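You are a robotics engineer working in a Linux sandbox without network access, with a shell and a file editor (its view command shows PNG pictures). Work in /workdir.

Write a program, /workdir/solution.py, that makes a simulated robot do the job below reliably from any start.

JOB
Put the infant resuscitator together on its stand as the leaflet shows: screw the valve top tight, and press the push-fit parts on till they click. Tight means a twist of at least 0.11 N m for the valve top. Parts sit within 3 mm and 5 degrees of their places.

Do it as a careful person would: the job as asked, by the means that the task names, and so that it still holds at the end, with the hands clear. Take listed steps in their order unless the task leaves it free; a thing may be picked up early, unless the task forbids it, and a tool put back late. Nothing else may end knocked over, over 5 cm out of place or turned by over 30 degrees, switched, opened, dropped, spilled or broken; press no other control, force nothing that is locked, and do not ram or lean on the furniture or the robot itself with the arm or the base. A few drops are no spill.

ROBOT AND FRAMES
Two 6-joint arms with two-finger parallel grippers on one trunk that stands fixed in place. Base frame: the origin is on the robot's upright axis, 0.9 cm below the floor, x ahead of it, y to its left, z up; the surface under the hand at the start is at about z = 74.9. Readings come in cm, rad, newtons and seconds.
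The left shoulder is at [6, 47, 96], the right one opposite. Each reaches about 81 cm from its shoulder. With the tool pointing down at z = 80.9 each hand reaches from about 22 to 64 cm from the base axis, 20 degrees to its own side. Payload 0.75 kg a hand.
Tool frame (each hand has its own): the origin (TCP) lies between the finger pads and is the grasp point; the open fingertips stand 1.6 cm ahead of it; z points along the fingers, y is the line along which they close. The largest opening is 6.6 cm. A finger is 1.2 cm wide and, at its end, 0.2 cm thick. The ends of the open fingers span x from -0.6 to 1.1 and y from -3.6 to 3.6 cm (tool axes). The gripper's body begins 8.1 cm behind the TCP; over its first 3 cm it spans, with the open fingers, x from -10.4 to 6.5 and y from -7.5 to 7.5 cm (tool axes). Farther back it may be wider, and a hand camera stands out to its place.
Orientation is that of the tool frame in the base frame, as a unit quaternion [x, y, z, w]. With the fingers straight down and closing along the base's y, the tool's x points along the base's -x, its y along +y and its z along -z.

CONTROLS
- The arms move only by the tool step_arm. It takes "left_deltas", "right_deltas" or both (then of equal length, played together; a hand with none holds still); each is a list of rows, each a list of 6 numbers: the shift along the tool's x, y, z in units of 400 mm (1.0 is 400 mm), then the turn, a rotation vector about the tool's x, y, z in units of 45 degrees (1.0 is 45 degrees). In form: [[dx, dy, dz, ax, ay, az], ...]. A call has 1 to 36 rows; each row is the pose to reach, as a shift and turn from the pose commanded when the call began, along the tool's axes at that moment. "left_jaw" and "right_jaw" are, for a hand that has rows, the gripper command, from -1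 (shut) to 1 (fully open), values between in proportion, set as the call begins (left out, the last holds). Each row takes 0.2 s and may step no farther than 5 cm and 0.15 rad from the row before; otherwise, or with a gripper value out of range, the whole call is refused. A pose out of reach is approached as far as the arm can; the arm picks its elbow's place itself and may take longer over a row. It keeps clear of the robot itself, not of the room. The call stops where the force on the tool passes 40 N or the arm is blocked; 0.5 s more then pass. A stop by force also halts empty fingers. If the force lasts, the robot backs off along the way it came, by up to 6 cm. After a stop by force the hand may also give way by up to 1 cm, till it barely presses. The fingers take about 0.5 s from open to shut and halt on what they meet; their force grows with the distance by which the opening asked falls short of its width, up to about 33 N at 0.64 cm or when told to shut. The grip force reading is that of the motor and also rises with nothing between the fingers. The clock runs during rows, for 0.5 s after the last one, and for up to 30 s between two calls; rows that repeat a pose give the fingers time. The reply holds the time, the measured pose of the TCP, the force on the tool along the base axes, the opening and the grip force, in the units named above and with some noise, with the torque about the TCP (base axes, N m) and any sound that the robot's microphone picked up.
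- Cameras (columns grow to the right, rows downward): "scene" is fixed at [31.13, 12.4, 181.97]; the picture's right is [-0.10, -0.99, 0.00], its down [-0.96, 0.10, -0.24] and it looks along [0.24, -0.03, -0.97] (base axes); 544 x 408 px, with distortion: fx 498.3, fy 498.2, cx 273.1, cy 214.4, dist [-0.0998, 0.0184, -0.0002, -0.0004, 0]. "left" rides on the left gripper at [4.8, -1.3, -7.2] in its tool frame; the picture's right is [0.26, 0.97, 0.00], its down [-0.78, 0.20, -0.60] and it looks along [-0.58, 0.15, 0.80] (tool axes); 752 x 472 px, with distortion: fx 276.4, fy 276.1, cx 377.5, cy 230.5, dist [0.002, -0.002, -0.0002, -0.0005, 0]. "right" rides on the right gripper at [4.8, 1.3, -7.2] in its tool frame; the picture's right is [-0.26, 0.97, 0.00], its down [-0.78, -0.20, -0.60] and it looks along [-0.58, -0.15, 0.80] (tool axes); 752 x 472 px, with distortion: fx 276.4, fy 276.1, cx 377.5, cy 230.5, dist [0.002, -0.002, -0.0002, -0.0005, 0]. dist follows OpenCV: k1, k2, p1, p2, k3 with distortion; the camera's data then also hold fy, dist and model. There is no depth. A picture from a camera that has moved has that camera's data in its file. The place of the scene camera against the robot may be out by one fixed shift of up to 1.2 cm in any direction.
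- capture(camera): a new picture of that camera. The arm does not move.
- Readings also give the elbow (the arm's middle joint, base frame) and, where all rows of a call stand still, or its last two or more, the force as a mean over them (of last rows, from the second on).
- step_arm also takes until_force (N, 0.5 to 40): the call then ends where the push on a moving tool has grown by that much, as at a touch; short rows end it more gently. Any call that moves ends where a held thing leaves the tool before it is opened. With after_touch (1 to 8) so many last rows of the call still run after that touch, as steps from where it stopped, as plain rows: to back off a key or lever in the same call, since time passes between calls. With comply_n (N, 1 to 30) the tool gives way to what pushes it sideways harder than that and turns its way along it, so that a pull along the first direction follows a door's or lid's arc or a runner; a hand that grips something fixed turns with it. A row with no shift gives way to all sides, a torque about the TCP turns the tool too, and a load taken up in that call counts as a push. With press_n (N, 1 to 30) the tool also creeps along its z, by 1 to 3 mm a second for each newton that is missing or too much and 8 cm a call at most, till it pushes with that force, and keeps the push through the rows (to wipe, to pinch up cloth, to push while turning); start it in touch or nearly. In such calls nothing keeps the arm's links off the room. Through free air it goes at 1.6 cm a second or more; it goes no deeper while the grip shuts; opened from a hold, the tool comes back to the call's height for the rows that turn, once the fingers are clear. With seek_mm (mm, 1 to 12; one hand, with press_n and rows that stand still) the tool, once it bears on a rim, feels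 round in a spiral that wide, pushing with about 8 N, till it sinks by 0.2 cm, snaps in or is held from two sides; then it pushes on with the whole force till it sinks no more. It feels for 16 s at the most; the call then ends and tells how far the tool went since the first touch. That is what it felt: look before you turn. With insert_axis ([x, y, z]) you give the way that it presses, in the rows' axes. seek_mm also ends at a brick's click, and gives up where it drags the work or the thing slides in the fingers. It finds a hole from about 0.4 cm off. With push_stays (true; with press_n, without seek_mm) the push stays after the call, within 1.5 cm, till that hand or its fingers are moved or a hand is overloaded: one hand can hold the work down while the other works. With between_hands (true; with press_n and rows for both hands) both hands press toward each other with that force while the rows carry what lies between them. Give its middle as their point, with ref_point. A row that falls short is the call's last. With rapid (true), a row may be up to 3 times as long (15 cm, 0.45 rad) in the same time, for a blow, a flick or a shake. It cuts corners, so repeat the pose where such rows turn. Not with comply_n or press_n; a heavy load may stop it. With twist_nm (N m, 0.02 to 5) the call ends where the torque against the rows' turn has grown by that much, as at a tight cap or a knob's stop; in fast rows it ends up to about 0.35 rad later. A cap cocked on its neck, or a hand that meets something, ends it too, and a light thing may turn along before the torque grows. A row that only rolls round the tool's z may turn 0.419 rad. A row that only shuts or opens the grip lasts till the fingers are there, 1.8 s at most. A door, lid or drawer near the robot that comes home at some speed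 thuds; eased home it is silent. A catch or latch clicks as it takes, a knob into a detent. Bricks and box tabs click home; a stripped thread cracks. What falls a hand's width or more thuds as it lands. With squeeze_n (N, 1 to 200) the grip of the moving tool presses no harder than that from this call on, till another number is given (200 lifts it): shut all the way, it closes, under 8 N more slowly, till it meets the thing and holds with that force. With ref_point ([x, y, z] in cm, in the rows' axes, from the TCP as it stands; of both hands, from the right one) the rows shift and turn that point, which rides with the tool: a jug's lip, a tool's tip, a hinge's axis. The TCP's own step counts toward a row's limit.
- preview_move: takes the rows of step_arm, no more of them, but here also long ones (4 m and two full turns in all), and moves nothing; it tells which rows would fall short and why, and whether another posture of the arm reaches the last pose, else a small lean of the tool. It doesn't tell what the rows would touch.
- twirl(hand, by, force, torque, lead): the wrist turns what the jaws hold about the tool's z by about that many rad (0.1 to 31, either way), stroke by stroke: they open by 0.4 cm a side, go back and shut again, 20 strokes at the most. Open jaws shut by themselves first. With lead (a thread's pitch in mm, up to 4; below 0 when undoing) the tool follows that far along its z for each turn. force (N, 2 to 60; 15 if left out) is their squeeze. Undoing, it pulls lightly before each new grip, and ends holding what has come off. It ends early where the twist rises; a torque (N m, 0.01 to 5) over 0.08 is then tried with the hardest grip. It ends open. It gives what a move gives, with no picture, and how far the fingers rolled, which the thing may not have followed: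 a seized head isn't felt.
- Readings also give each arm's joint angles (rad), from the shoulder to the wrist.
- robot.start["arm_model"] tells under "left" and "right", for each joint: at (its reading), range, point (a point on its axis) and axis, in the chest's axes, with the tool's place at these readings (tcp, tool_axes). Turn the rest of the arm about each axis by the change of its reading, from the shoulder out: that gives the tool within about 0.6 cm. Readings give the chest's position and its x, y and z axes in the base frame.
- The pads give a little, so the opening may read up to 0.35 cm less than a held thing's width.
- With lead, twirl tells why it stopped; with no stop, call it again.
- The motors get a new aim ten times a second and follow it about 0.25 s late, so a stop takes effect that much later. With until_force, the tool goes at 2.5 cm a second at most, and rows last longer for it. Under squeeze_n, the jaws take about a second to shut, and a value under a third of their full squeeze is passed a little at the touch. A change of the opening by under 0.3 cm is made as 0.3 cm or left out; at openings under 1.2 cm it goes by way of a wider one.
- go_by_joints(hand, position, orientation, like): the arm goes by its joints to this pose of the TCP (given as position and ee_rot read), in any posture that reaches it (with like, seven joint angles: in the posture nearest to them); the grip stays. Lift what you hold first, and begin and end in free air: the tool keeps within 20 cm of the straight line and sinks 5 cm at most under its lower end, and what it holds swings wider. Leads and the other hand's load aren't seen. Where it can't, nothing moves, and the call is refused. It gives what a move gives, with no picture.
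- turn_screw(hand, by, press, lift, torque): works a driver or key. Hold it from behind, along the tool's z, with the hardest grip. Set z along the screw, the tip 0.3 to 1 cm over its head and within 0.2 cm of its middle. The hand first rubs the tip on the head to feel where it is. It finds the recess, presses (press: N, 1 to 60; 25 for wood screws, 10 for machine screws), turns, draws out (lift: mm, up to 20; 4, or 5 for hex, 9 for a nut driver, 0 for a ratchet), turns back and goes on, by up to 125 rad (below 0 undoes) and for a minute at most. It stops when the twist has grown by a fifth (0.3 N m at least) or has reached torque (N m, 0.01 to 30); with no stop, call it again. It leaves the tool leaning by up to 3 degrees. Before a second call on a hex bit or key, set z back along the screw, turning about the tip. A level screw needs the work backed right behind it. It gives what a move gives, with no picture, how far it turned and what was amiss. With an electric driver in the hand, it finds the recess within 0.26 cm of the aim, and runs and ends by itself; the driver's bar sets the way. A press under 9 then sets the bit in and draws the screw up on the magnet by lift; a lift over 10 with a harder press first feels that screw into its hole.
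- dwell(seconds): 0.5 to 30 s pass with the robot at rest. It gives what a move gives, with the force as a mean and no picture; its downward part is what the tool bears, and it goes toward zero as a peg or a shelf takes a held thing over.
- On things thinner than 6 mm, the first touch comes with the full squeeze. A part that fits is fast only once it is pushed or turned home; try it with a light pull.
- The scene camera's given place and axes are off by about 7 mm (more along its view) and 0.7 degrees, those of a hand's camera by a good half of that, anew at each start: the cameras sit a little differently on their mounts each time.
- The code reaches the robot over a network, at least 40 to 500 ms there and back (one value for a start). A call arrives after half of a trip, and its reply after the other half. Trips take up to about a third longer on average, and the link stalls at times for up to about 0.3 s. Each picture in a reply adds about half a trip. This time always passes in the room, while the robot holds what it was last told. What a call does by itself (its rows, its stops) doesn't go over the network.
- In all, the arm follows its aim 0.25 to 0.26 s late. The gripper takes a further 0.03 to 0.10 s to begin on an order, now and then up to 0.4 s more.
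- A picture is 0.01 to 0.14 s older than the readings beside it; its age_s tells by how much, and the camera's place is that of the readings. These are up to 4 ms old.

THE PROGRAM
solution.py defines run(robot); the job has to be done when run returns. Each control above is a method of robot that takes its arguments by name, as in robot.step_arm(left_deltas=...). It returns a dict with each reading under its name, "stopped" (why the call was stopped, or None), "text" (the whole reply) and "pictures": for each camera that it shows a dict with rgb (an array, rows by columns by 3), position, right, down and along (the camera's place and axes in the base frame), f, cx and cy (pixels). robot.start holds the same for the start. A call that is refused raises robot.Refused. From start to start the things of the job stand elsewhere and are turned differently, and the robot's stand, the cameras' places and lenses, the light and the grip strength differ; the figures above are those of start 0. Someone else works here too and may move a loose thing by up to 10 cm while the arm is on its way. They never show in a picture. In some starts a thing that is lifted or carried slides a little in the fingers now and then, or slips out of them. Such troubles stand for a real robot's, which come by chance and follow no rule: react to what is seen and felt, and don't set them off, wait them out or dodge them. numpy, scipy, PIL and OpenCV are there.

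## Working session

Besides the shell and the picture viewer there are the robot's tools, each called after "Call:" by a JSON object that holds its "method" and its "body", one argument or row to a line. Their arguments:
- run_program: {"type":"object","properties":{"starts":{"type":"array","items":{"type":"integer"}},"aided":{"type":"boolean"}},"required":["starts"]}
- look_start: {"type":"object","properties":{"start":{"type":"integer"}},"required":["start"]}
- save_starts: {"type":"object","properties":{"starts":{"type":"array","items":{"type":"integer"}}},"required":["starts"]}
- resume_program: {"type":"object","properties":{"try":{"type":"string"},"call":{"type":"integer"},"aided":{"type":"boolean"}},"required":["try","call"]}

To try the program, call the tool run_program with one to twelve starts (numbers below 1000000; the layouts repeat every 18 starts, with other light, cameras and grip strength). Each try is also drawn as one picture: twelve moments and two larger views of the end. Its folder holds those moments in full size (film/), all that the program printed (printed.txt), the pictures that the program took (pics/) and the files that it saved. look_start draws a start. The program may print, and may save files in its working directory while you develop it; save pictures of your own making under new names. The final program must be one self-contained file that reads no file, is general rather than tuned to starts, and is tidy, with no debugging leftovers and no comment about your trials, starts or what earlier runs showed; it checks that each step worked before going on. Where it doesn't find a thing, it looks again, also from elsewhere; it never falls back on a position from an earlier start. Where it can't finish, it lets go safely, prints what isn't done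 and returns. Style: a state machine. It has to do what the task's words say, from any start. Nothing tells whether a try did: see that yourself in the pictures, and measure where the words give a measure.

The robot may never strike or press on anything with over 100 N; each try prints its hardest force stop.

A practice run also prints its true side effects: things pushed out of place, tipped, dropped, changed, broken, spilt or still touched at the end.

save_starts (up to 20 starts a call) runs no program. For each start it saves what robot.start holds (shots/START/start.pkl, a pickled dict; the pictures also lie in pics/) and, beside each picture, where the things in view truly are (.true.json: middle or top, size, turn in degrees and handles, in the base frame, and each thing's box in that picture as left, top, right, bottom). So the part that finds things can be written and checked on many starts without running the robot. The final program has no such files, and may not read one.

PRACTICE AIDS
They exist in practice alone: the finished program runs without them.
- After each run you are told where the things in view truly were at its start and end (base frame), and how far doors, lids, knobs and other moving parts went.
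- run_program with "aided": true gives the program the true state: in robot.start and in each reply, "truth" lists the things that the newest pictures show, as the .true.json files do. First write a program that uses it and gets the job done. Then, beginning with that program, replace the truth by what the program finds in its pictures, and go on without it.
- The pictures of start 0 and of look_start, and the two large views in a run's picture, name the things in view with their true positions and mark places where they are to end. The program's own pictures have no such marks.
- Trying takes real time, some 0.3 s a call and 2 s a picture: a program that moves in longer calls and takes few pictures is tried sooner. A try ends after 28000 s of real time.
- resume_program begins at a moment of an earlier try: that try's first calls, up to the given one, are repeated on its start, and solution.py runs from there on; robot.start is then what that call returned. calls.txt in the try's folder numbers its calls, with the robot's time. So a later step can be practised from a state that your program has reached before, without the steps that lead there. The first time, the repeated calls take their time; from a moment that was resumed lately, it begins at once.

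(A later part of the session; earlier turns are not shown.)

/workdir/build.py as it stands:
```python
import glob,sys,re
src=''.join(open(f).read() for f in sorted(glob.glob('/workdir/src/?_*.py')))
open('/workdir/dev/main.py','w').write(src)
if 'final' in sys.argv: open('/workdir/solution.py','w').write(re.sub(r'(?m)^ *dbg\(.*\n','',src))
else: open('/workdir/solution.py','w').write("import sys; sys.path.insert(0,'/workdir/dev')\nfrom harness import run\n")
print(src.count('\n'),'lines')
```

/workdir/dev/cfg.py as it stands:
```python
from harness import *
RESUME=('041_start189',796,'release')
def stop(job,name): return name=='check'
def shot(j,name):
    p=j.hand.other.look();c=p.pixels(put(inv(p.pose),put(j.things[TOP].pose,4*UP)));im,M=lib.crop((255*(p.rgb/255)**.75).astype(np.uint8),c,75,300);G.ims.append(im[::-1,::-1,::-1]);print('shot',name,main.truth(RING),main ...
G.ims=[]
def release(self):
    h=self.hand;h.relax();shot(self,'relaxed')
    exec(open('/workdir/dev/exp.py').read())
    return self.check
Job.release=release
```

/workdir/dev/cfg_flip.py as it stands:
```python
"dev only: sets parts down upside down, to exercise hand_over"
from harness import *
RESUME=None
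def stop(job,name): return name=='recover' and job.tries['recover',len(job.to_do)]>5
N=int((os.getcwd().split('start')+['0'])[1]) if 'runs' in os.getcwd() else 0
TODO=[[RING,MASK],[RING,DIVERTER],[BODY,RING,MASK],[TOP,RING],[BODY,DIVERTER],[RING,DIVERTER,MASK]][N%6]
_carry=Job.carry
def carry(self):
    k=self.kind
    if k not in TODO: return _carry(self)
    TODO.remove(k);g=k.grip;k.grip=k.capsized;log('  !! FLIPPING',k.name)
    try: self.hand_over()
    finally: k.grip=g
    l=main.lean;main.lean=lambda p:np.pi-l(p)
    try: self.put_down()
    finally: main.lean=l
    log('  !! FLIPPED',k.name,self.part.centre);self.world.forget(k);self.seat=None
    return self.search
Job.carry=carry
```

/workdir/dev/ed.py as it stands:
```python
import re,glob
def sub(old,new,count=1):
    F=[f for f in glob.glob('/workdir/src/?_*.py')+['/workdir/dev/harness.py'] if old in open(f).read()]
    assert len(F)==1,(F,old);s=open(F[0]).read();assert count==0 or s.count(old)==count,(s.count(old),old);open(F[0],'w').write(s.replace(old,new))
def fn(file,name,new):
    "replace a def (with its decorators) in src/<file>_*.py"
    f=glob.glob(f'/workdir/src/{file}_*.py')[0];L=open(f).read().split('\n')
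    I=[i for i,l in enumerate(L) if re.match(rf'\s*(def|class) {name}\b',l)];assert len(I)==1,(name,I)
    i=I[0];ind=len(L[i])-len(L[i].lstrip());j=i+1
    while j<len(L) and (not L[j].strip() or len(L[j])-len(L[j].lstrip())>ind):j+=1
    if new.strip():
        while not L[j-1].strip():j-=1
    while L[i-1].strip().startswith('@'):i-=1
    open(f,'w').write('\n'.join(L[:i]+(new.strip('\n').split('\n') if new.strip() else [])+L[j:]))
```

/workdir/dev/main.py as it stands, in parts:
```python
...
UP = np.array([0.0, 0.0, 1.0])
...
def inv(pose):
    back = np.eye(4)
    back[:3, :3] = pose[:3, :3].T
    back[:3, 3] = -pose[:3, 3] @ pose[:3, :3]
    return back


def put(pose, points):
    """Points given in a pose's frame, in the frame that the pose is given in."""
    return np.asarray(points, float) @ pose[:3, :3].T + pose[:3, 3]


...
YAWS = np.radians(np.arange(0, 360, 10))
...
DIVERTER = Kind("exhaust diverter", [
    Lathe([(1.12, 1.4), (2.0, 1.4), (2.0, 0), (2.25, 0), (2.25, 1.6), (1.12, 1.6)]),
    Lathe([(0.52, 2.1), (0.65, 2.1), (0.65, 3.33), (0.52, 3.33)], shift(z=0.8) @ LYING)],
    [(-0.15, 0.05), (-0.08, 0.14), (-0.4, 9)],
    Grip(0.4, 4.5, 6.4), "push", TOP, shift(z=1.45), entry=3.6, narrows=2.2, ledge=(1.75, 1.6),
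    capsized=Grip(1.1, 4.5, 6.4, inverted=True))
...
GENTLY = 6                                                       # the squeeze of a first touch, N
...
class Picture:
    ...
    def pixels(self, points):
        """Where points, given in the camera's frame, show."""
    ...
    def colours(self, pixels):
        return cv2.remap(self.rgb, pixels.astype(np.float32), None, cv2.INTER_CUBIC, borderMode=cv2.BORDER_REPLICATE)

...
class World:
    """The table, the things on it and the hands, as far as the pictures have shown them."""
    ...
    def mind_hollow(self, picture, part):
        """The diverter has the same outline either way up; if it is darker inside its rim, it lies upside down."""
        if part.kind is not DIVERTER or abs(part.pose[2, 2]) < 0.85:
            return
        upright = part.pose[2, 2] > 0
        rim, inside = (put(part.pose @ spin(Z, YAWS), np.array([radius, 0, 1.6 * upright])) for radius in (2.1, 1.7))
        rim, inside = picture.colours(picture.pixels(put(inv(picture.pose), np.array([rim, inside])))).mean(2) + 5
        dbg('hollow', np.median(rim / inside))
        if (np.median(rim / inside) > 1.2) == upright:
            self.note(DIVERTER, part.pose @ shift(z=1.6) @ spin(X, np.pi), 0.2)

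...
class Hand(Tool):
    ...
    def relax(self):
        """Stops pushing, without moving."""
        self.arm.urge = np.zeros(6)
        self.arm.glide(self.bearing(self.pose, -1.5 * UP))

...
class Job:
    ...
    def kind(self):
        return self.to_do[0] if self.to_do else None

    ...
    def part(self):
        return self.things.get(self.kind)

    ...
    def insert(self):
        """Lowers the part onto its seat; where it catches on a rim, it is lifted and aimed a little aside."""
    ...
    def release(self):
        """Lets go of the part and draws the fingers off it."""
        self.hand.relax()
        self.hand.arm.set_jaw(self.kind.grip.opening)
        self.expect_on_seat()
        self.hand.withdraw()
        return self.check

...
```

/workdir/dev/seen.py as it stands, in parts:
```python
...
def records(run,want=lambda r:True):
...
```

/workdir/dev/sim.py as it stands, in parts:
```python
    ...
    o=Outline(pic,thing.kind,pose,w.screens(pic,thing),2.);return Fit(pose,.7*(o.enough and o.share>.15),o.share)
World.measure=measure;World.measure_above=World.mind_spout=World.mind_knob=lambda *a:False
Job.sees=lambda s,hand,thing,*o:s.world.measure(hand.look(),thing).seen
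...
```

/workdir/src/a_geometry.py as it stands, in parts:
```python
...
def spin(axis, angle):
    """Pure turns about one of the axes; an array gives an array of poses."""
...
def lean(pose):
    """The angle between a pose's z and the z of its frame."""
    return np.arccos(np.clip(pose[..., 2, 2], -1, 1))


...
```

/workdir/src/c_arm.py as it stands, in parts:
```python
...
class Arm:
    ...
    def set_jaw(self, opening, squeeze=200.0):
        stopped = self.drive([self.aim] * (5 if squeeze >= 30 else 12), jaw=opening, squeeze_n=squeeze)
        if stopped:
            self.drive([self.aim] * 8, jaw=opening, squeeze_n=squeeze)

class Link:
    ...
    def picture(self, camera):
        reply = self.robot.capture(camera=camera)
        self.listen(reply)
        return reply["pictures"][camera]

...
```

```bash
cd /workdir; cat > /tmp/e5.py <<'EOF'
import sys;sys.path.insert(0,'/workdir/dev')
from ed import *
sub('''        rim, inside = (put(part.pose @ spin(Z, YAWS), np.array([radius, 0, 1.6 * upright])) for radius in (2.1, 1.7))
        rim, inside = picture.colours(picture.pixels(put(inv(picture.pose), np.array([rim, inside])))).mean(2) + 5
''','''        circles = np.multiply.outer([2.1, 1.7], spin(Z, YAWS)[:, :3, 0]) + 1.6 * upright * UP
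        rim, inside = picture.colours(picture.pixels(put(inv(picture.pose) @ part.pose, circles))).mean(2) + 5
''')
sub('''squeeze_n=squeeze)

class Link:''','''squeeze_n=squeeze)


class Link:''')
sub('''        """Lets go of the part and draws the fingers off it."""
        self.hand.relax()
''','''        """Lets go of the part and draws the fingers off it; a pinch is eased first, so the wall does not cling."""
        self.hand.relax()
        if self.kind.grip.off:
            self.hand.arm.set_jaw(0, GENTLY)
''')
EOF
python /tmp/e5.py; python build.py; sed -i 's/^TODO=.*/TODO=[[DIVERTER,MASK],[MASK],[DIVERTER],[RING,MASK]][N%4]/' dev/cfg_flip.py; cp dev/cfg_flip.py dev/cfg.py; cd dev; export OMP_NUM_THREADS=1 OPENBLAS_NUM_THREADS=1; sed -i 's/World.measure_above=World.mind_spout=/World.measure_above=World.mind_hollow=World.mind_spout=/' sim.py; timeout 300 python sim.py '[3,4]' '[0,100]' | cut -c1-400; cat > /tmp/t.py <<'EOF'
import sys;sys.path.insert(0,'/workdir/dev')
from seen import *
main.dbg=print
class W:
    def note(s,k,p,sp):print('note',np.degrees(lean(p)))
class P:kind=DIVERTER
for pic,r in records('041_start187',lambda r:r['kind']=='exhaust diverter' and r['state']=='approach' and r['n']>880 and r['n']<970):
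    P.pose=np.eye(4);
    class Q:
        pose=inv(r['pose']);colours=pic.colours;pixels=pic.pixels
    World.mind_hollow(W(),Q,P)
EOF
python /tmp/t.py
```

```text
2524 lines
(3, 0) [38. -3.] p:body way(0.8, 0):hold_body
(4, 0) [39. -4.] p:iter
(3, 100) [38. -3.] [screw: out of the right arm's reach  top [38. -3.] lean 0] h:rter p:rter
(4, 100) [50.  3.] p:disc p:disc p:disc p:disc p:disc p:disc p:bag p:body h:ring p:ring h:mask p:mask
cpu 50.968785186
hollow 1.0055707
hollow 1.9257002
note 180.0
```

Call:
{"method": "run_program", "body": {
  "starts": [300,301,302,303,304,305,306,307,308,309,310,311],
  "aided": true
}}

```text
start 300: the program ran to its end; ended at 2659 s after 1002 calls; force stops 0; side effects: none; picture: runs/045_start300/film.png
truly, at the start (base frame, cm): resuscitator stand middle [41.7, 14.4, 74.9], turned 20.0 degrees; intake housing middle [54.1, 26.6, 76.1], turned 160.0 degrees; intake disc middle [37.8, 46.8, 74.5], turned 50.0 degrees; lip valve middle [55.9, -19.6, 75.1], turned 71.0 degrees; membrane ring middle [50.6, -9.7, 74.4], turned -3.0 degrees; resuscitator bag middle [57.3, 42.5, 76.2], turned -10.0 degrees; valve body middle [29.9, 42.6, 75.9], turned 154.0 degrees; valve top middle [47.9, -17.5, 76.4], turned -167.0 degrees; exhaust diverter middle [61.6, -9.6, 74.7], turned 71.0 degrees; face mask middle [63.9, -25.1, 75.9], turned -158.0 degrees; pressure limiter middle [48.8, -28.2, 74.9], turned 90.0 degrees; bag parts tray middle [40.7, 38.4, 73.8], turned -85.0 degrees; valve parts tray middle [55.0, -18.0, 73.8], turned -79.0 degrees
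truly, at the end (base frame, cm): resuscitator stand middle [37.5, 3.3, 74.9], turned 20.0 degrees; lip valve middle [37.4, 3.4, 94.4], turned 93.0 degrees; resuscitator bag middle [37.5, 3.4, 84.4], turned 74.0 degrees; valve body middle [38.2, 1.5, 91.7], turned -69.0 degrees; valve top middle [37.5, 3.4, 95.2], turned -144.0 degrees; exhaust diverter middle [37.2, 3.9, 95.0], turned -67.0 degrees; face mask middle [48.6, -1.0, 75.6], turned -156.0 degrees; pressure limiter middle [49.0, -28.0, 74.9], turned 55.0 degrees; bag parts tray middle [40.7, 38.4, 73.8], turned -85.0 degrees
pick: the valve body is no longer where it was
carry: the face mask has left the fingers
search: there is nowhere else to look
Not done: mounting the face mask, mounting the pressure limiter

start 301: the program ran to its end; ended at 2077 s after 907 calls; force stops 0; side effects: resus mask on the floor; picture: runs/045_start301/film.png
truly, at the start (base frame, cm): resuscitator stand middle [57.3, -2.2, 75.0], turned -50.0 degrees; intake housing middle [48.6, 29.6, 77.0], turned 83.0 degrees; intake disc middle [66.4, 23.6, 73.8], turned -14.0 degrees; lip valve middle [56.8, -20.3, 74.5], turned 113.0 degrees; membrane ring middle [53.7, -39.0, 74.6], turned 156.0 degrees; resuscitator bag middle [58.4, 34.0, 77.1], turned 125.0 degrees; valve body middle [49.1, 16.4, 76.0], turned -39.0 degrees; valve top middle [45.5, -33.2, 76.5], turned -96.0 degrees; exhaust diverter middle [58.9, -29.1, 74.9], turned 87.0 degrees; face mask middle [55.2, -48.0, 75.2], turned -144.0 degrees; pressure limiter middle [51.3, -25.3, 75.1], turned -124.0 degrees; valve parts tray middle [51.0, -33.7, 73.9], turned -96.0 degrees; bag parts tray middle [53.2, 25.8, 73.9], turned -77.0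 degrees
truly, at the end (base frame, cm): resuscitator stand middle [42.7, -8.5, 75.0], turned -41.0 degrees; intake housing middle [42.7, -8.5, 77.5], turned 139.0 degrees; resuscitator bag middle [42.7, -8.5, 84.5], turned 105.0 degrees; valve body middle [41.4, -10.0, 91.8], turned -132.0 degrees; valve top middle [42.7, -8.5, 95.3], turned -76.0 degrees; exhaust diverter middle [43.1, -8.0, 95.1], turned -131.0 degrees; pressure limiter middle [51.5, -25.4, 75.1], turned -35.0 degrees; valve parts tray middle [51.0, -33.7, 73.9], turned -96.0 degrees; bag parts tray middle [53.1, 25.8, 73.9], turned -77.0 degrees
pull_stand: the stand is no longer where it was
carry: the face mask has left the fingers
search: there is nowhere else to look
Not done: mounting the face mask, mounting the pressure limiter

start 302: the program ran to its end; ended at 2151 s after 921 calls; force stops 0; side effects: none; picture: runs/045_start302/film.png
truly, at the start (base frame, cm): resuscitator stand middle [51.3, 8.3, 76.5], turned -147.0 degrees; intake housing middle [38.3, 32.2, 78.5], turned 42.0 degrees; intake disc middle [37.7, 49.0, 76.1], turned -9.0 degrees; lip valve middle [41.6, -8.1, 76.0], turned -170.0 degrees; membrane ring middle [32.8, -29.4, 75.3], turned 21.0 degrees; resuscitator bag middle [49.6, 45.7, 78.6], turned -124.0 degrees; valve body middle [37.5, 41.8, 77.5], turned 63.0 degrees; valve top middle [40.2, -24.0, 78.0], turned -85.0 degrees; exhaust diverter middle [51.9, -14.5, 76.4], turned 145.0 degrees; face mask middle [42.4, -32.0, 77.5], turned -109.0 degrees; pressure limiter middle [59.2, -41.3, 75.8], turned 102.0 degrees; valve parts tray middle [45.7, -23.6, 75.4], turned -85.0 degrees; bag parts tray middle [42.6, 38.0, 75.4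], turned -97.0 degrees
truly, at the end (base frame, cm): resuscitator stand middle [37.7, 1.8, 76.5], turned -150.0 degrees; intake housing middle [37.7, 1.8, 79.0], turned 13.0 degrees; resuscitator bag middle [37.7, 1.8, 86.0], turned 130.0 degrees; valve body middle [38.7, 0.0, 93.3], turned -61.0 degrees; valve top middle [37.7, 1.8, 96.9], turned 16.0 degrees; exhaust diverter middle [37.4, 2.3, 96.6], turned -60.0 degrees; face mask middle [37.7, 1.8, 99.5], turned 11.0 degrees; pressure limiter middle [40.2, -2.6, 95.4], turned -71.0 degrees; bag parts tray middle [42.6, 38.0, 75.4], turned -97.0 degrees; valve parts tray middle [45.7, -23.6, 75.4], turned -85.0 degrees; theatre towel middle [63.0, -52.7, 77.0], its own corners [[61.0, -54.8, 74.8], [57.7, -63.5, 78.0], [66.4, -59.8, 78.5], [67.3, -45.1, 74.8]], 19% lying open
The resuscitator is put together.

start 303: the program ran to its end; ended at 2476 s after 990 calls; force stops 0; side effects: none; picture: runs/045_start303/film.png
truly, at the start (base frame, cm): resuscitator stand middle [41.9, -2.7, 76.1], turned 179.0 degrees; intake housing middle [63.6, 22.2, 78.1], turned -136.0 degrees; intake disc middle [48.0, 35.8, 75.7], turned -122.0 degrees; lip valve middle [34.5, -30.5, 75.6], turned 95.0 degrees; membrane ring middle [43.3, -39.6, 75.7], turned -23.0 degrees; resuscitator bag middle [56.1, 36.0, 78.3], turned -100.0 degrees; valve body middle [56.0, 21.9, 77.1], turned -29.0 degrees; valve top middle [45.4, -23.8, 77.6], turned 90.0 degrees; exhaust diverter middle [53.9, -23.0, 76.0], turned -86.0 degrees; face mask middle [59.2, -31.2, 77.1], turned -133.0 degrees; pressure limiter middle [49.0, -31.1, 76.2], turned -173.0 degrees; valve parts tray middle [50.8, -29.3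, 75.0], turned -86.0 degrees; bag parts tray middle [55.3, 27.8, 75.0], turned -77.0 degrees
truly, at the end (base frame, cm): resuscitator stand middle [38.7, -3.9, 76.1], turned -178.0 degrees; resuscitator bag middle [38.7, -3.9, 85.6], turned 77.0 degrees; valve body middle [38.8, -5.9, 92.9], turned -87.0 degrees; valve top middle [38.7, -3.9, 96.4], turned 116.0 degrees; exhaust diverter middle [38.6, -3.3, 96.2], turned -86.0 degrees; face mask middle [38.7, -3.9, 99.1], turned -27.0 degrees; pressure limiter middle [38.9, -8.9, 94.9], turned -100.0 degrees; valve parts tray middle [50.8, -29.3, 75.0], turned -86.0 degrees; theatre towel middle [62.3, -59.6, 76.5], its own corners [[60.1, -61.5, 74.4], [56.1, -69.9, 77.5], [65.1, -66.9, 78.1], [67.0, -52.3, 74.4]], 19% lying open; bag parts tray middle [55.3, 27.8, 75.0], turned -77.0 degrees
carry: the face mask has left the fingers
The resuscitator is put together.

start 304: the program ran to its end; ended at 2338 s after 947 calls; force stops 0; side effects: resus mask on the floor; picture: runs/045_start304/film.png
truly, at the start (base frame, cm): resuscitator stand middle [50.6, -3.5, 75.6], turned -121.0 degrees; intake housing middle [62.3, 28.5, 76.8], turned 151.0 degrees; intake disc middle [39.3, 29.6, 75.2], turned -77.0 degrees; lip valve middle [41.5, -27.6, 75.9], turned 10.0 degrees; membrane ring middle [48.7, -40.7, 75.1], turned -8.0 degrees; resuscitator bag middle [47.8, 31.3, 77.7], turned -43.0 degrees; valve body middle [45.6, 20.8, 76.6], turned -71.0 degrees; valve top middle [44.7, -34.6, 77.1], turned -84.0 degrees; exhaust diverter middle [53.0, -27.5, 75.4], turned -84.0 degrees; face mask middle [58.7, -47.3, 75.8], turned 128.0 degrees; pressure limiter middle [58.2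, -29.2, 75.6], turned -143.0 degrees; valve parts tray middle [50.2, -33.9, 74.5], turned -84.0 degrees; bag parts tray middle [44.3, 26.7, 74.5], turned -100.0 degrees
truly, at the end (base frame, cm): resuscitator stand middle [41.2, -5.2, 75.6], turned -125.0 degrees; intake housing middle [41.1, -5.3, 78.1], turned 118.0 degrees; resuscitator bag middle [41.1, -5.3, 85.1], turned 148.0 degrees; valve body middle [40.0, -6.9, 92.4], turned -125.0 degrees; valve top middle [41.1, -5.3, 95.9], turned -140.0 degrees; exhaust diverter middle [41.5, -4.8, 95.7], turned -123.0 degrees; face mask middle [27.9, 4.9, 1.8], turned -89.0 degrees; pressure limiter middle [58.3, -29.4, 75.7], turned -52.0 degrees; valve parts tray middle [50.2, -33.9, 74.5], turned -84.0 degrees; bag parts tray middle [44.3, 26.7, 74.5], turned -100.0 degrees; theatre towel middle [63.6, -64.7, 76.0], its own corners [[61.5, -66.7, 73.9], [57.8, -75.3, 77.0], [66.7, -72.0, 77.6], [68.2, -57.3, 73.9]], 19% lying open
carry: the face mask has left the fingers
search: there is nowhere else to look
Not done: mounting the face mask, mounting the pressure limiter

start 305: the program ran to its end; ended at 2411 s after 1035 calls; force stops 0; side effects: none; picture: runs/045_start305/film.png
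truly, at the start (base frame, cm): resuscitator stand middle [57.4, -11.7, 75.0], turned -92.0 degrees; intake housing middle [46.4, 19.3, 77.0], turned -8.0 degrees; intake disc middle [47.1, 30.8, 74.6], turned 102.0 degrees; lip valve middle [52.9, -44.0, 74.5], turned -44.0 degrees; membrane ring middle [55.8, -33.9, 73.7], turned -116.0 degrees; resuscitator bag middle [58.4, 30.5, 77.1], turned -98.0 degrees; valve body middle [56.8, 17.1, 76.0], turned 93.0 degrees; valve top middle [34.3, -31.1, 76.5], turned -97.0 degrees; exhaust diverter middle [40.3, -24.1, 74.8], turned 81.0 degrees; face mask middle [41.5, -37.4, 76.0], turned -45.0 degrees; pressure limiter middle [39.8, -30.1, 75.0], turned 20.0 degrees; valve parts tray middle [39.8, -31.8, 73.9], turned -97.0 degrees; bag parts tray middle [54.6, 24.0, 73.9], turned -103.0 degrees
truly, at the end (base frame, cm): resuscitator stand middle [41.5, -4.7, 75.0], turned -76.0 degrees; resuscitator bag middle [41.5, -4.7, 84.5], turned 117.0 degrees; valve body middle [41.8, -6.7, 91.8], turned -81.0 degrees; valve top middle [41.5, -4.7, 95.3], turned -177.0 degrees; exhaust diverter middle [41.4, -4.1, 95.1], turned -80.0 degrees; face mask middle [63.4, 26.2, 76.3], turned 137.0 degrees; pressure limiter middle [39.9, -30.4, 75.1], turned -70.0 degrees; bag parts tray middle [54.6, 24.0, 73.9], turned -103.0 degrees; valve parts tray middle [39.8, -31.8, 73.9], turned -97.0 degrees; theatre towel middle [50.8, -70.9, 75.4], its own corners [[48.3, -72.3, 73.3], [42.8, -79.9, 76.4], [52.3, -78.6, 77.0], [56.9, -64.6, 73.3]], 19% lying open
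screw: something is in the right arm's way
carry: the face mask has left the fingers
pick: the face mask is no longer where it was
pick: the face mask is no longer where it was
pick: the face mask is no longer where it was
pick: the face mask is no longer where it was
pick: the face mask is no longer where it was

start 306: the program ran to its end; ended at 2607 s after 1001 calls; force stops 0; side effects: none; picture: runs/045_start306/film.png
truly, at the start (base frame, cm): resuscitator stand middle [56.5, 13.4, 76.7], turned 157.0 degrees; intake housing middle [38.7, 34.9, 78.7], turned -80.0 degrees; intake disc middle [60.5, 39.0, 75.5], turned 126.0 degrees; lip valve middle [39.9, -12.5, 76.2], turned -172.0 degrees; membrane ring middle [47.8, -31.4, 76.2], turned -90.0 degrees; resuscitator bag middle [37.9, 45.5, 78.8], turned 86.0 degrees; valve body middle [47.6, 38.5, 77.7], turned 79.0 degrees; valve top middle [46.7, -25.3, 78.2], turned 77.0 degrees; exhaust diverter middle [58.2, -21.0, 76.5], turned 48.0 degrees; face mask middle [58.2, -31.5, 77.7], turned 135.0 degrees; pressure limiter middle [45.7, -8.0, 75.9], turned 83.0 degrees; valve parts tray middle [53.3, -24.2, 75.6], turned -90.0 degrees; bag parts tray middle [43.1, 41.3, 75.6], turned -80.0 degrees
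truly, at the end (base frame, cm): resuscitator stand middle [39.6, 3.3, 76.7], turned 148.0 degrees; lip valve middle [39.7, 3.2, 96.2], turned -88.0 degrees; resuscitator bag middle [39.6, 3.2, 86.2], turned 153.0 degrees; valve body middle [38.6, 1.5, 93.5], turned -122.0 degrees; valve top middle [39.6, 3.2, 97.0], turned 95.0 degrees; face mask middle [39.6, 3.2, 99.6], turned -138.0 degrees; pressure limiter middle [37.0, -1.0, 95.5], turned -127.0 degrees; bag parts tray middle [43.1, 41.3, 75.6], turned -80.0 degrees; valve parts tray middle [53.3, -24.2, 75.6], turned -90.0 degrees
pick: the valve top is no longer where it was
The resuscitator is put together.

start 307: the program ran to its end; ended at 2245 s after 945 calls; force stops 0; side effects: none; picture: runs/045_start307/film.png
truly, at the start (base frame, cm): resuscitator stand middle [40.6, -13.4, 75.9], turned -179.0 degrees; intake housing middle [56.3, 30.0, 77.1], turned 6.0 degrees; intake disc middle [38.0, 28.2, 74.7], turned 171.0 degrees; lip valve middle [31.2, -27.8, 75.3], turned 14.0 degrees; membrane ring middle [30.1, -33.9, 74.6], turned -45.0 degrees; resuscitator bag middle [56.2, 17.0, 78.0], turned 171.0 degrees; valve body middle [48.4, 12.8, 76.9], turned 106.0 degrees; valve top middle [38.5, -42.7, 77.4], turned 137.0 degrees; exhaust diverter middle [47.2, -36.1, 75.7], turned -142.0 degrees; face mask middle [46.9, -55.2, 76.9], turned 92.0 degrees; pressure limiter middle [39.6, -49.1, 75.9], turned 27.0 degrees; valve parts tray middle [41.9, -44.3, 74.8], turned -101.0 degrees; bag parts tray middle [50.1, 11.3, 74.8], turned -85.0 degrees; resuscitator leaflet middle [71.6, -37.2, 87.3], turned -91.0 degrees; theatre towel middle [56.8, -74.6, 76.3],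 its own corners [[54.6, -76.5, 74.1], [50.5, -84.9, 77.3], [59.5, -82.0, 77.9], [61.8, -67.4, 74.1]], 19% lying open
truly, at the end (base frame, cm): resuscitator stand middle [34.2, -9.8, 75.9], turned 179.0 degrees; intake housing middle [34.3, -9.8, 78.4], turned -44.0 degrees; resuscitator bag middle [34.3, -9.8, 85.4], turned 156.0 degrees; valve body middle [34.3, -11.8, 92.7], turned -89.0 degrees; valve top middle [34.3, -9.8, 96.2], turned 81.0 degrees; exhaust diverter middle [34.2, -9.2, 96.0], turned -89.0 degrees; face mask middle [34.3, -9.8, 98.8], turned 47.0 degrees; pressure limiter middle [34.3, -14.8, 94.7], turned -128.0 degrees; valve parts tray middle [41.9, -44.3, 74.8], turned -101.0 degrees; resuscitator leaflet middle [71.6, -37.2, 87.3], turned -91.0 degrees
carry: the face mask has left the fingers
The resuscitator is put together.

start 308: the program ran to its end; ended at 2748 s after 1188 calls; force stops 0; side effects: none; picture: runs/045_start308/film.png
truly, at the start (base frame, cm): resuscitator stand middle [53.7, -9.6, 76.8], turned 77.0 degrees; intake housing middle [45.1, 15.9, 78.8], turned -129.0 degrees; intake disc middle [46.1, 22.7, 76.4], turned 18.0 degrees; lip valve middle [34.8, -27.3, 76.2], turned 145.0 degrees; membrane ring middle [43.0, -56.8, 75.5], turned 124.0 degrees; resuscitator bag middle [61.7, 24.9, 79.0], turned 163.0 degrees; valve body middle [59.9, 9.9, 77.8], turned 34.0 degrees; valve top middle [38.2, -38.3, 78.3], turned -176.0 degrees; exhaust diverter middle [44.5, -43.4, 76.6], turned 95.0 degrees; face mask middle [28.4, -43.2, 77.0], turned 71.0 degrees; pressure limiter middle [39.4, -50.7, 76.8], turned -73.0 degrees; valve parts tray middle [41.3, -42.4, 75.7], turned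 -99.0 degrees; resuscitator leaflet middle [67.0, -44.3, 88.2], turned -102.0 degrees; bag parts tray middle [53.0, 19.5, 75.7], turned -106.0 degrees
truly, at the end (base frame, cm): resuscitator stand middle [37.3, -2.7, 76.8], turned 84.0 degrees; resuscitator bag middle [37.3, -2.7, 86.3], turned 104.0 degrees; valve body middle [37.1, -4.7, 93.6], turned -97.0 degrees; valve top middle [37.3, -2.7, 97.1], turned -49.0 degrees; exhaust diverter middle [37.4, -2.1, 96.9], turned -97.0 degrees; face mask middle [37.3, -2.7, 99.7], turned 58.0 degrees; pressure limiter middle [36.7, -7.6, 95.6], turned -108.0 degrees; valve parts tray middle [41.3, -42.4, 75.7], turned -99.0 degrees; resuscitator leaflet middle [67.0, -44.3, 88.2], turned -102.0 degrees; theatre towel middle [47.4, -75.2, 77.2], its own corners [[44.9, -76.7, 75.0], [39.6, -84.3, 78.2], [49.0, -82.9, 78.8], [53.4, -68.8, 75.0]], 19% lying open; bag parts tray middle [53.0, 19.5, 75.7], turned -106.0 degrees
pick: the intake housing is no longer where it was
pick: the right arm was stopped: stopped in row 7 (right hand): the held thing left the tool; the commanded pose is now the measured one
carry: the right arm was stopped: stopped in row 9 (left hand): the held thing left the tool; the commanded pose is now the measured one
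carry: the right arm was stopped: stopped in row 12 (right hand): the held thing left the tool; the commanded pose is now the measured one
The resuscitator is put together.

start 309: the program ran to its end; ended at 1883 s after 913 calls; force stops 0; side effects: none; picture: runs/045_start309/film.png
truly, at the start (base frame, cm): resuscitator stand middle [52.8, -0.8, 74.8], turned 103.0 degrees; intake housing middle [44.5, 35.5, 76.8], turned -169.0 degrees; intake disc middle [48.6, 21.0, 74.4], turned -110.0 degrees; lip valve middle [53.7, -42.4, 74.3], turned -159.0 degrees; membrane ring middle [37.5, -42.6, 74.4], turned 87.0 degrees; resuscitator bag middle [52.4, 33.9, 76.9], turned -173.0 degrees; valve body middle [58.7, 18.0, 75.0], turned 107.0 degrees; valve top middle [37.7, -29.1, 76.3], turned 175.0 degrees; exhaust diverter middle [44.8, -27.8, 74.7], turned -99.0 degrees; face mask middle [36.5, -35.9, 75.8], turned 159.0 degrees; pressure limiter middle [53.1, -20.2, 74.1], turned -39.0 degrees; valve parts tray middle [40.5, -33.2, 73.7], turned -99.0 degrees; resuscitator leaflet middle [71.6, -25.0, 86.3], turned -100.0 degrees; bag parts tray middle [48.8, 27.3, 73.7], turned -108.0 degrees
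truly, at the end (base frame, cm): resuscitator stand middle [38.6, -2.7, 74.8], turned 104.0 degrees; intake housing middle [38.5, -2.7, 77.3], turned 87.0 degrees; resuscitator bag middle [38.5, -2.8, 84.3], turned 104.0 degrees; valve body middle [39.0, -4.7, 91.6], turned -77.0 degrees; valve top middle [38.5, -2.8, 95.1], turned -65.0 degrees; exhaust diverter middle [38.4, -2.2, 94.9], turned -76.0 degrees; face mask middle [38.5, -2.8, 97.8], turned 176.0 degrees; valve parts tray middle [40.5, -33.2, 73.7], turned -99.0 degrees; bag parts tray middle [48.8, 27.3, 73.7], turned -108.0 degrees; theatre towel middle [54.5, -65.9, 75.2], its own corners [[52.1, -67.6, 73.1], [47.3, -75.6, 76.2], [56.6, -73.4, 76.8], [59.9, -59.1, 73.1]], 19% lying open
carry: the face mask has left the fingers
The resuscitator is put together.

start 310: the program ran to its end; ended at 2369 s after 1044 calls; force stops 0; side effects: none; picture: runs/045_start310/film.png
truly, at the start (base frame, cm): resuscitator stand middle [52.1, 1.8, 75.4], turned -72.0 degrees; intake housing middle [54.8, 17.6, 76.6], turned 129.0 degrees; intake disc middle [43.6, 24.9, 75.0], turned 149.0 degrees; lip valve middle [57.5, -17.0, 75.7], turned 177.0 degrees; membrane ring middle [60.7, -21.9, 74.9], turned 107.0 degrees; resuscitator bag middle [38.6, 32.0, 77.5], turned -79.0 degrees; valve body middle [55.4, 37.3, 76.4], turned -8.0 degrees; valve top middle [48.2, -28.4, 76.9], turned -80.0 degrees; exhaust diverter middle [61.6, -35.0, 75.2], turned 6.0 degrees; face mask middle [39.0, -16.7, 75.6], turned -5.0 degrees; pressure limiter middle [66.3, -29.6, 74.6], turned -79.0 degrees; bag parts tray middle [47.8, 31.3, 74.3], turned -67.0 degrees; valve parts tray middle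 [53.6, -27.4, 74.3], turned -80.0 degrees
truly, at the end (base frame, cm): resuscitator stand middle [37.3, 2.5, 75.4], turned -69.0 degrees; resuscitator bag middle [37.3, 2.5, 84.9], turned 108.0 degrees; valve top middle [37.3, 2.5, 95.7], turned -106.0 degrees; exhaust diverter middle [37.1, 3.0, 95.5], turned -67.0 degrees; face mask middle [37.3, 2.5, 98.3], turned 67.0 degrees; pressure limiter middle [39.2, -2.2, 94.2], turned -58.0 degrees; bag parts tray middle [47.8, 31.3, 74.3], turned -67.0 degrees; valve parts tray middle [53.6, -27.4, 74.3], turned -80.0 degrees
calibrate: the stand is no longer where it was
The resuscitator is put together.

start 311: the program ran to its end; ended at 2125 s after 936 calls; force stops 0; side effects: none; picture: runs/045_start311/film.png
truly, at the start (base frame, cm): resuscitator stand middle [50.6, -10.1, 74.8], turned 47.0 degrees; intake housing middle [60.4, 25.3, 76.0], turned 1.0 degrees; intake disc middle [43.6, 20.9, 74.4], turned 97.0 degrees; lip valve middle [52.7, -41.4, 74.3], turned 66.0 degrees; membrane ring middle [26.8, -31.9, 73.6], turned 39.0 degrees; resuscitator bag middle [50.8, 24.4, 80.3], turned -80.0 degrees; valve body middle [55.9, 15.2, 75.8], turned -9.0 degrees; valve top middle [38.4, -24.4, 76.3], turned 109.0 degrees; exhaust diverter middle [44.6, -31.5, 74.7], turned -128.0 degrees; face mask middle [44.0, -50.2, 75.0], turned -117.0 degrees; pressure limiter middle [51.2, -33.6, 74.9], turned -38.0 degrees; valve parts tray middle [41.8, -33.5, 73.7], turned -103.0 degrees; bag parts tray middle [46.6, 19.1, 73.7], turned -80.0 degrees
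truly, at the end (base frame, cm): resuscitator stand middle [36.3, -5.0, 74.8], turned 54.0 degrees; resuscitator bag middle [36.2, -5.0, 84.3], turned -104.0 degrees; valve body middle [35.0, -6.6, 91.6], turned -126.0 degrees; valve top middle [36.2, -5.0, 95.1], turned 132.0 degrees; exhaust diverter middle [36.6, -4.5, 94.9], turned -126.0 degrees; face mask middle [36.2, -5.0, 97.8], turned 155.0 degrees; pressure limiter middle [33.3, -9.0, 93.6], turned -144.0 degrees; valve parts tray middle [41.8, -33.5, 73.7], turned -103.0 degrees; theatre towel middle [53.8, -68.5, 75.2], its own corners [[51.5, -70.3, 73.1], [47.0, -78.4, 76.2], [56.1, -76.0, 76.8], [59.1, -61.6, 73.1]], 19% lying open; bag parts tray middle [46.6, 19.1, 73.7], turned -80.0 degrees
carry: the face mask has left the fingers
The resuscitator is put together.
```

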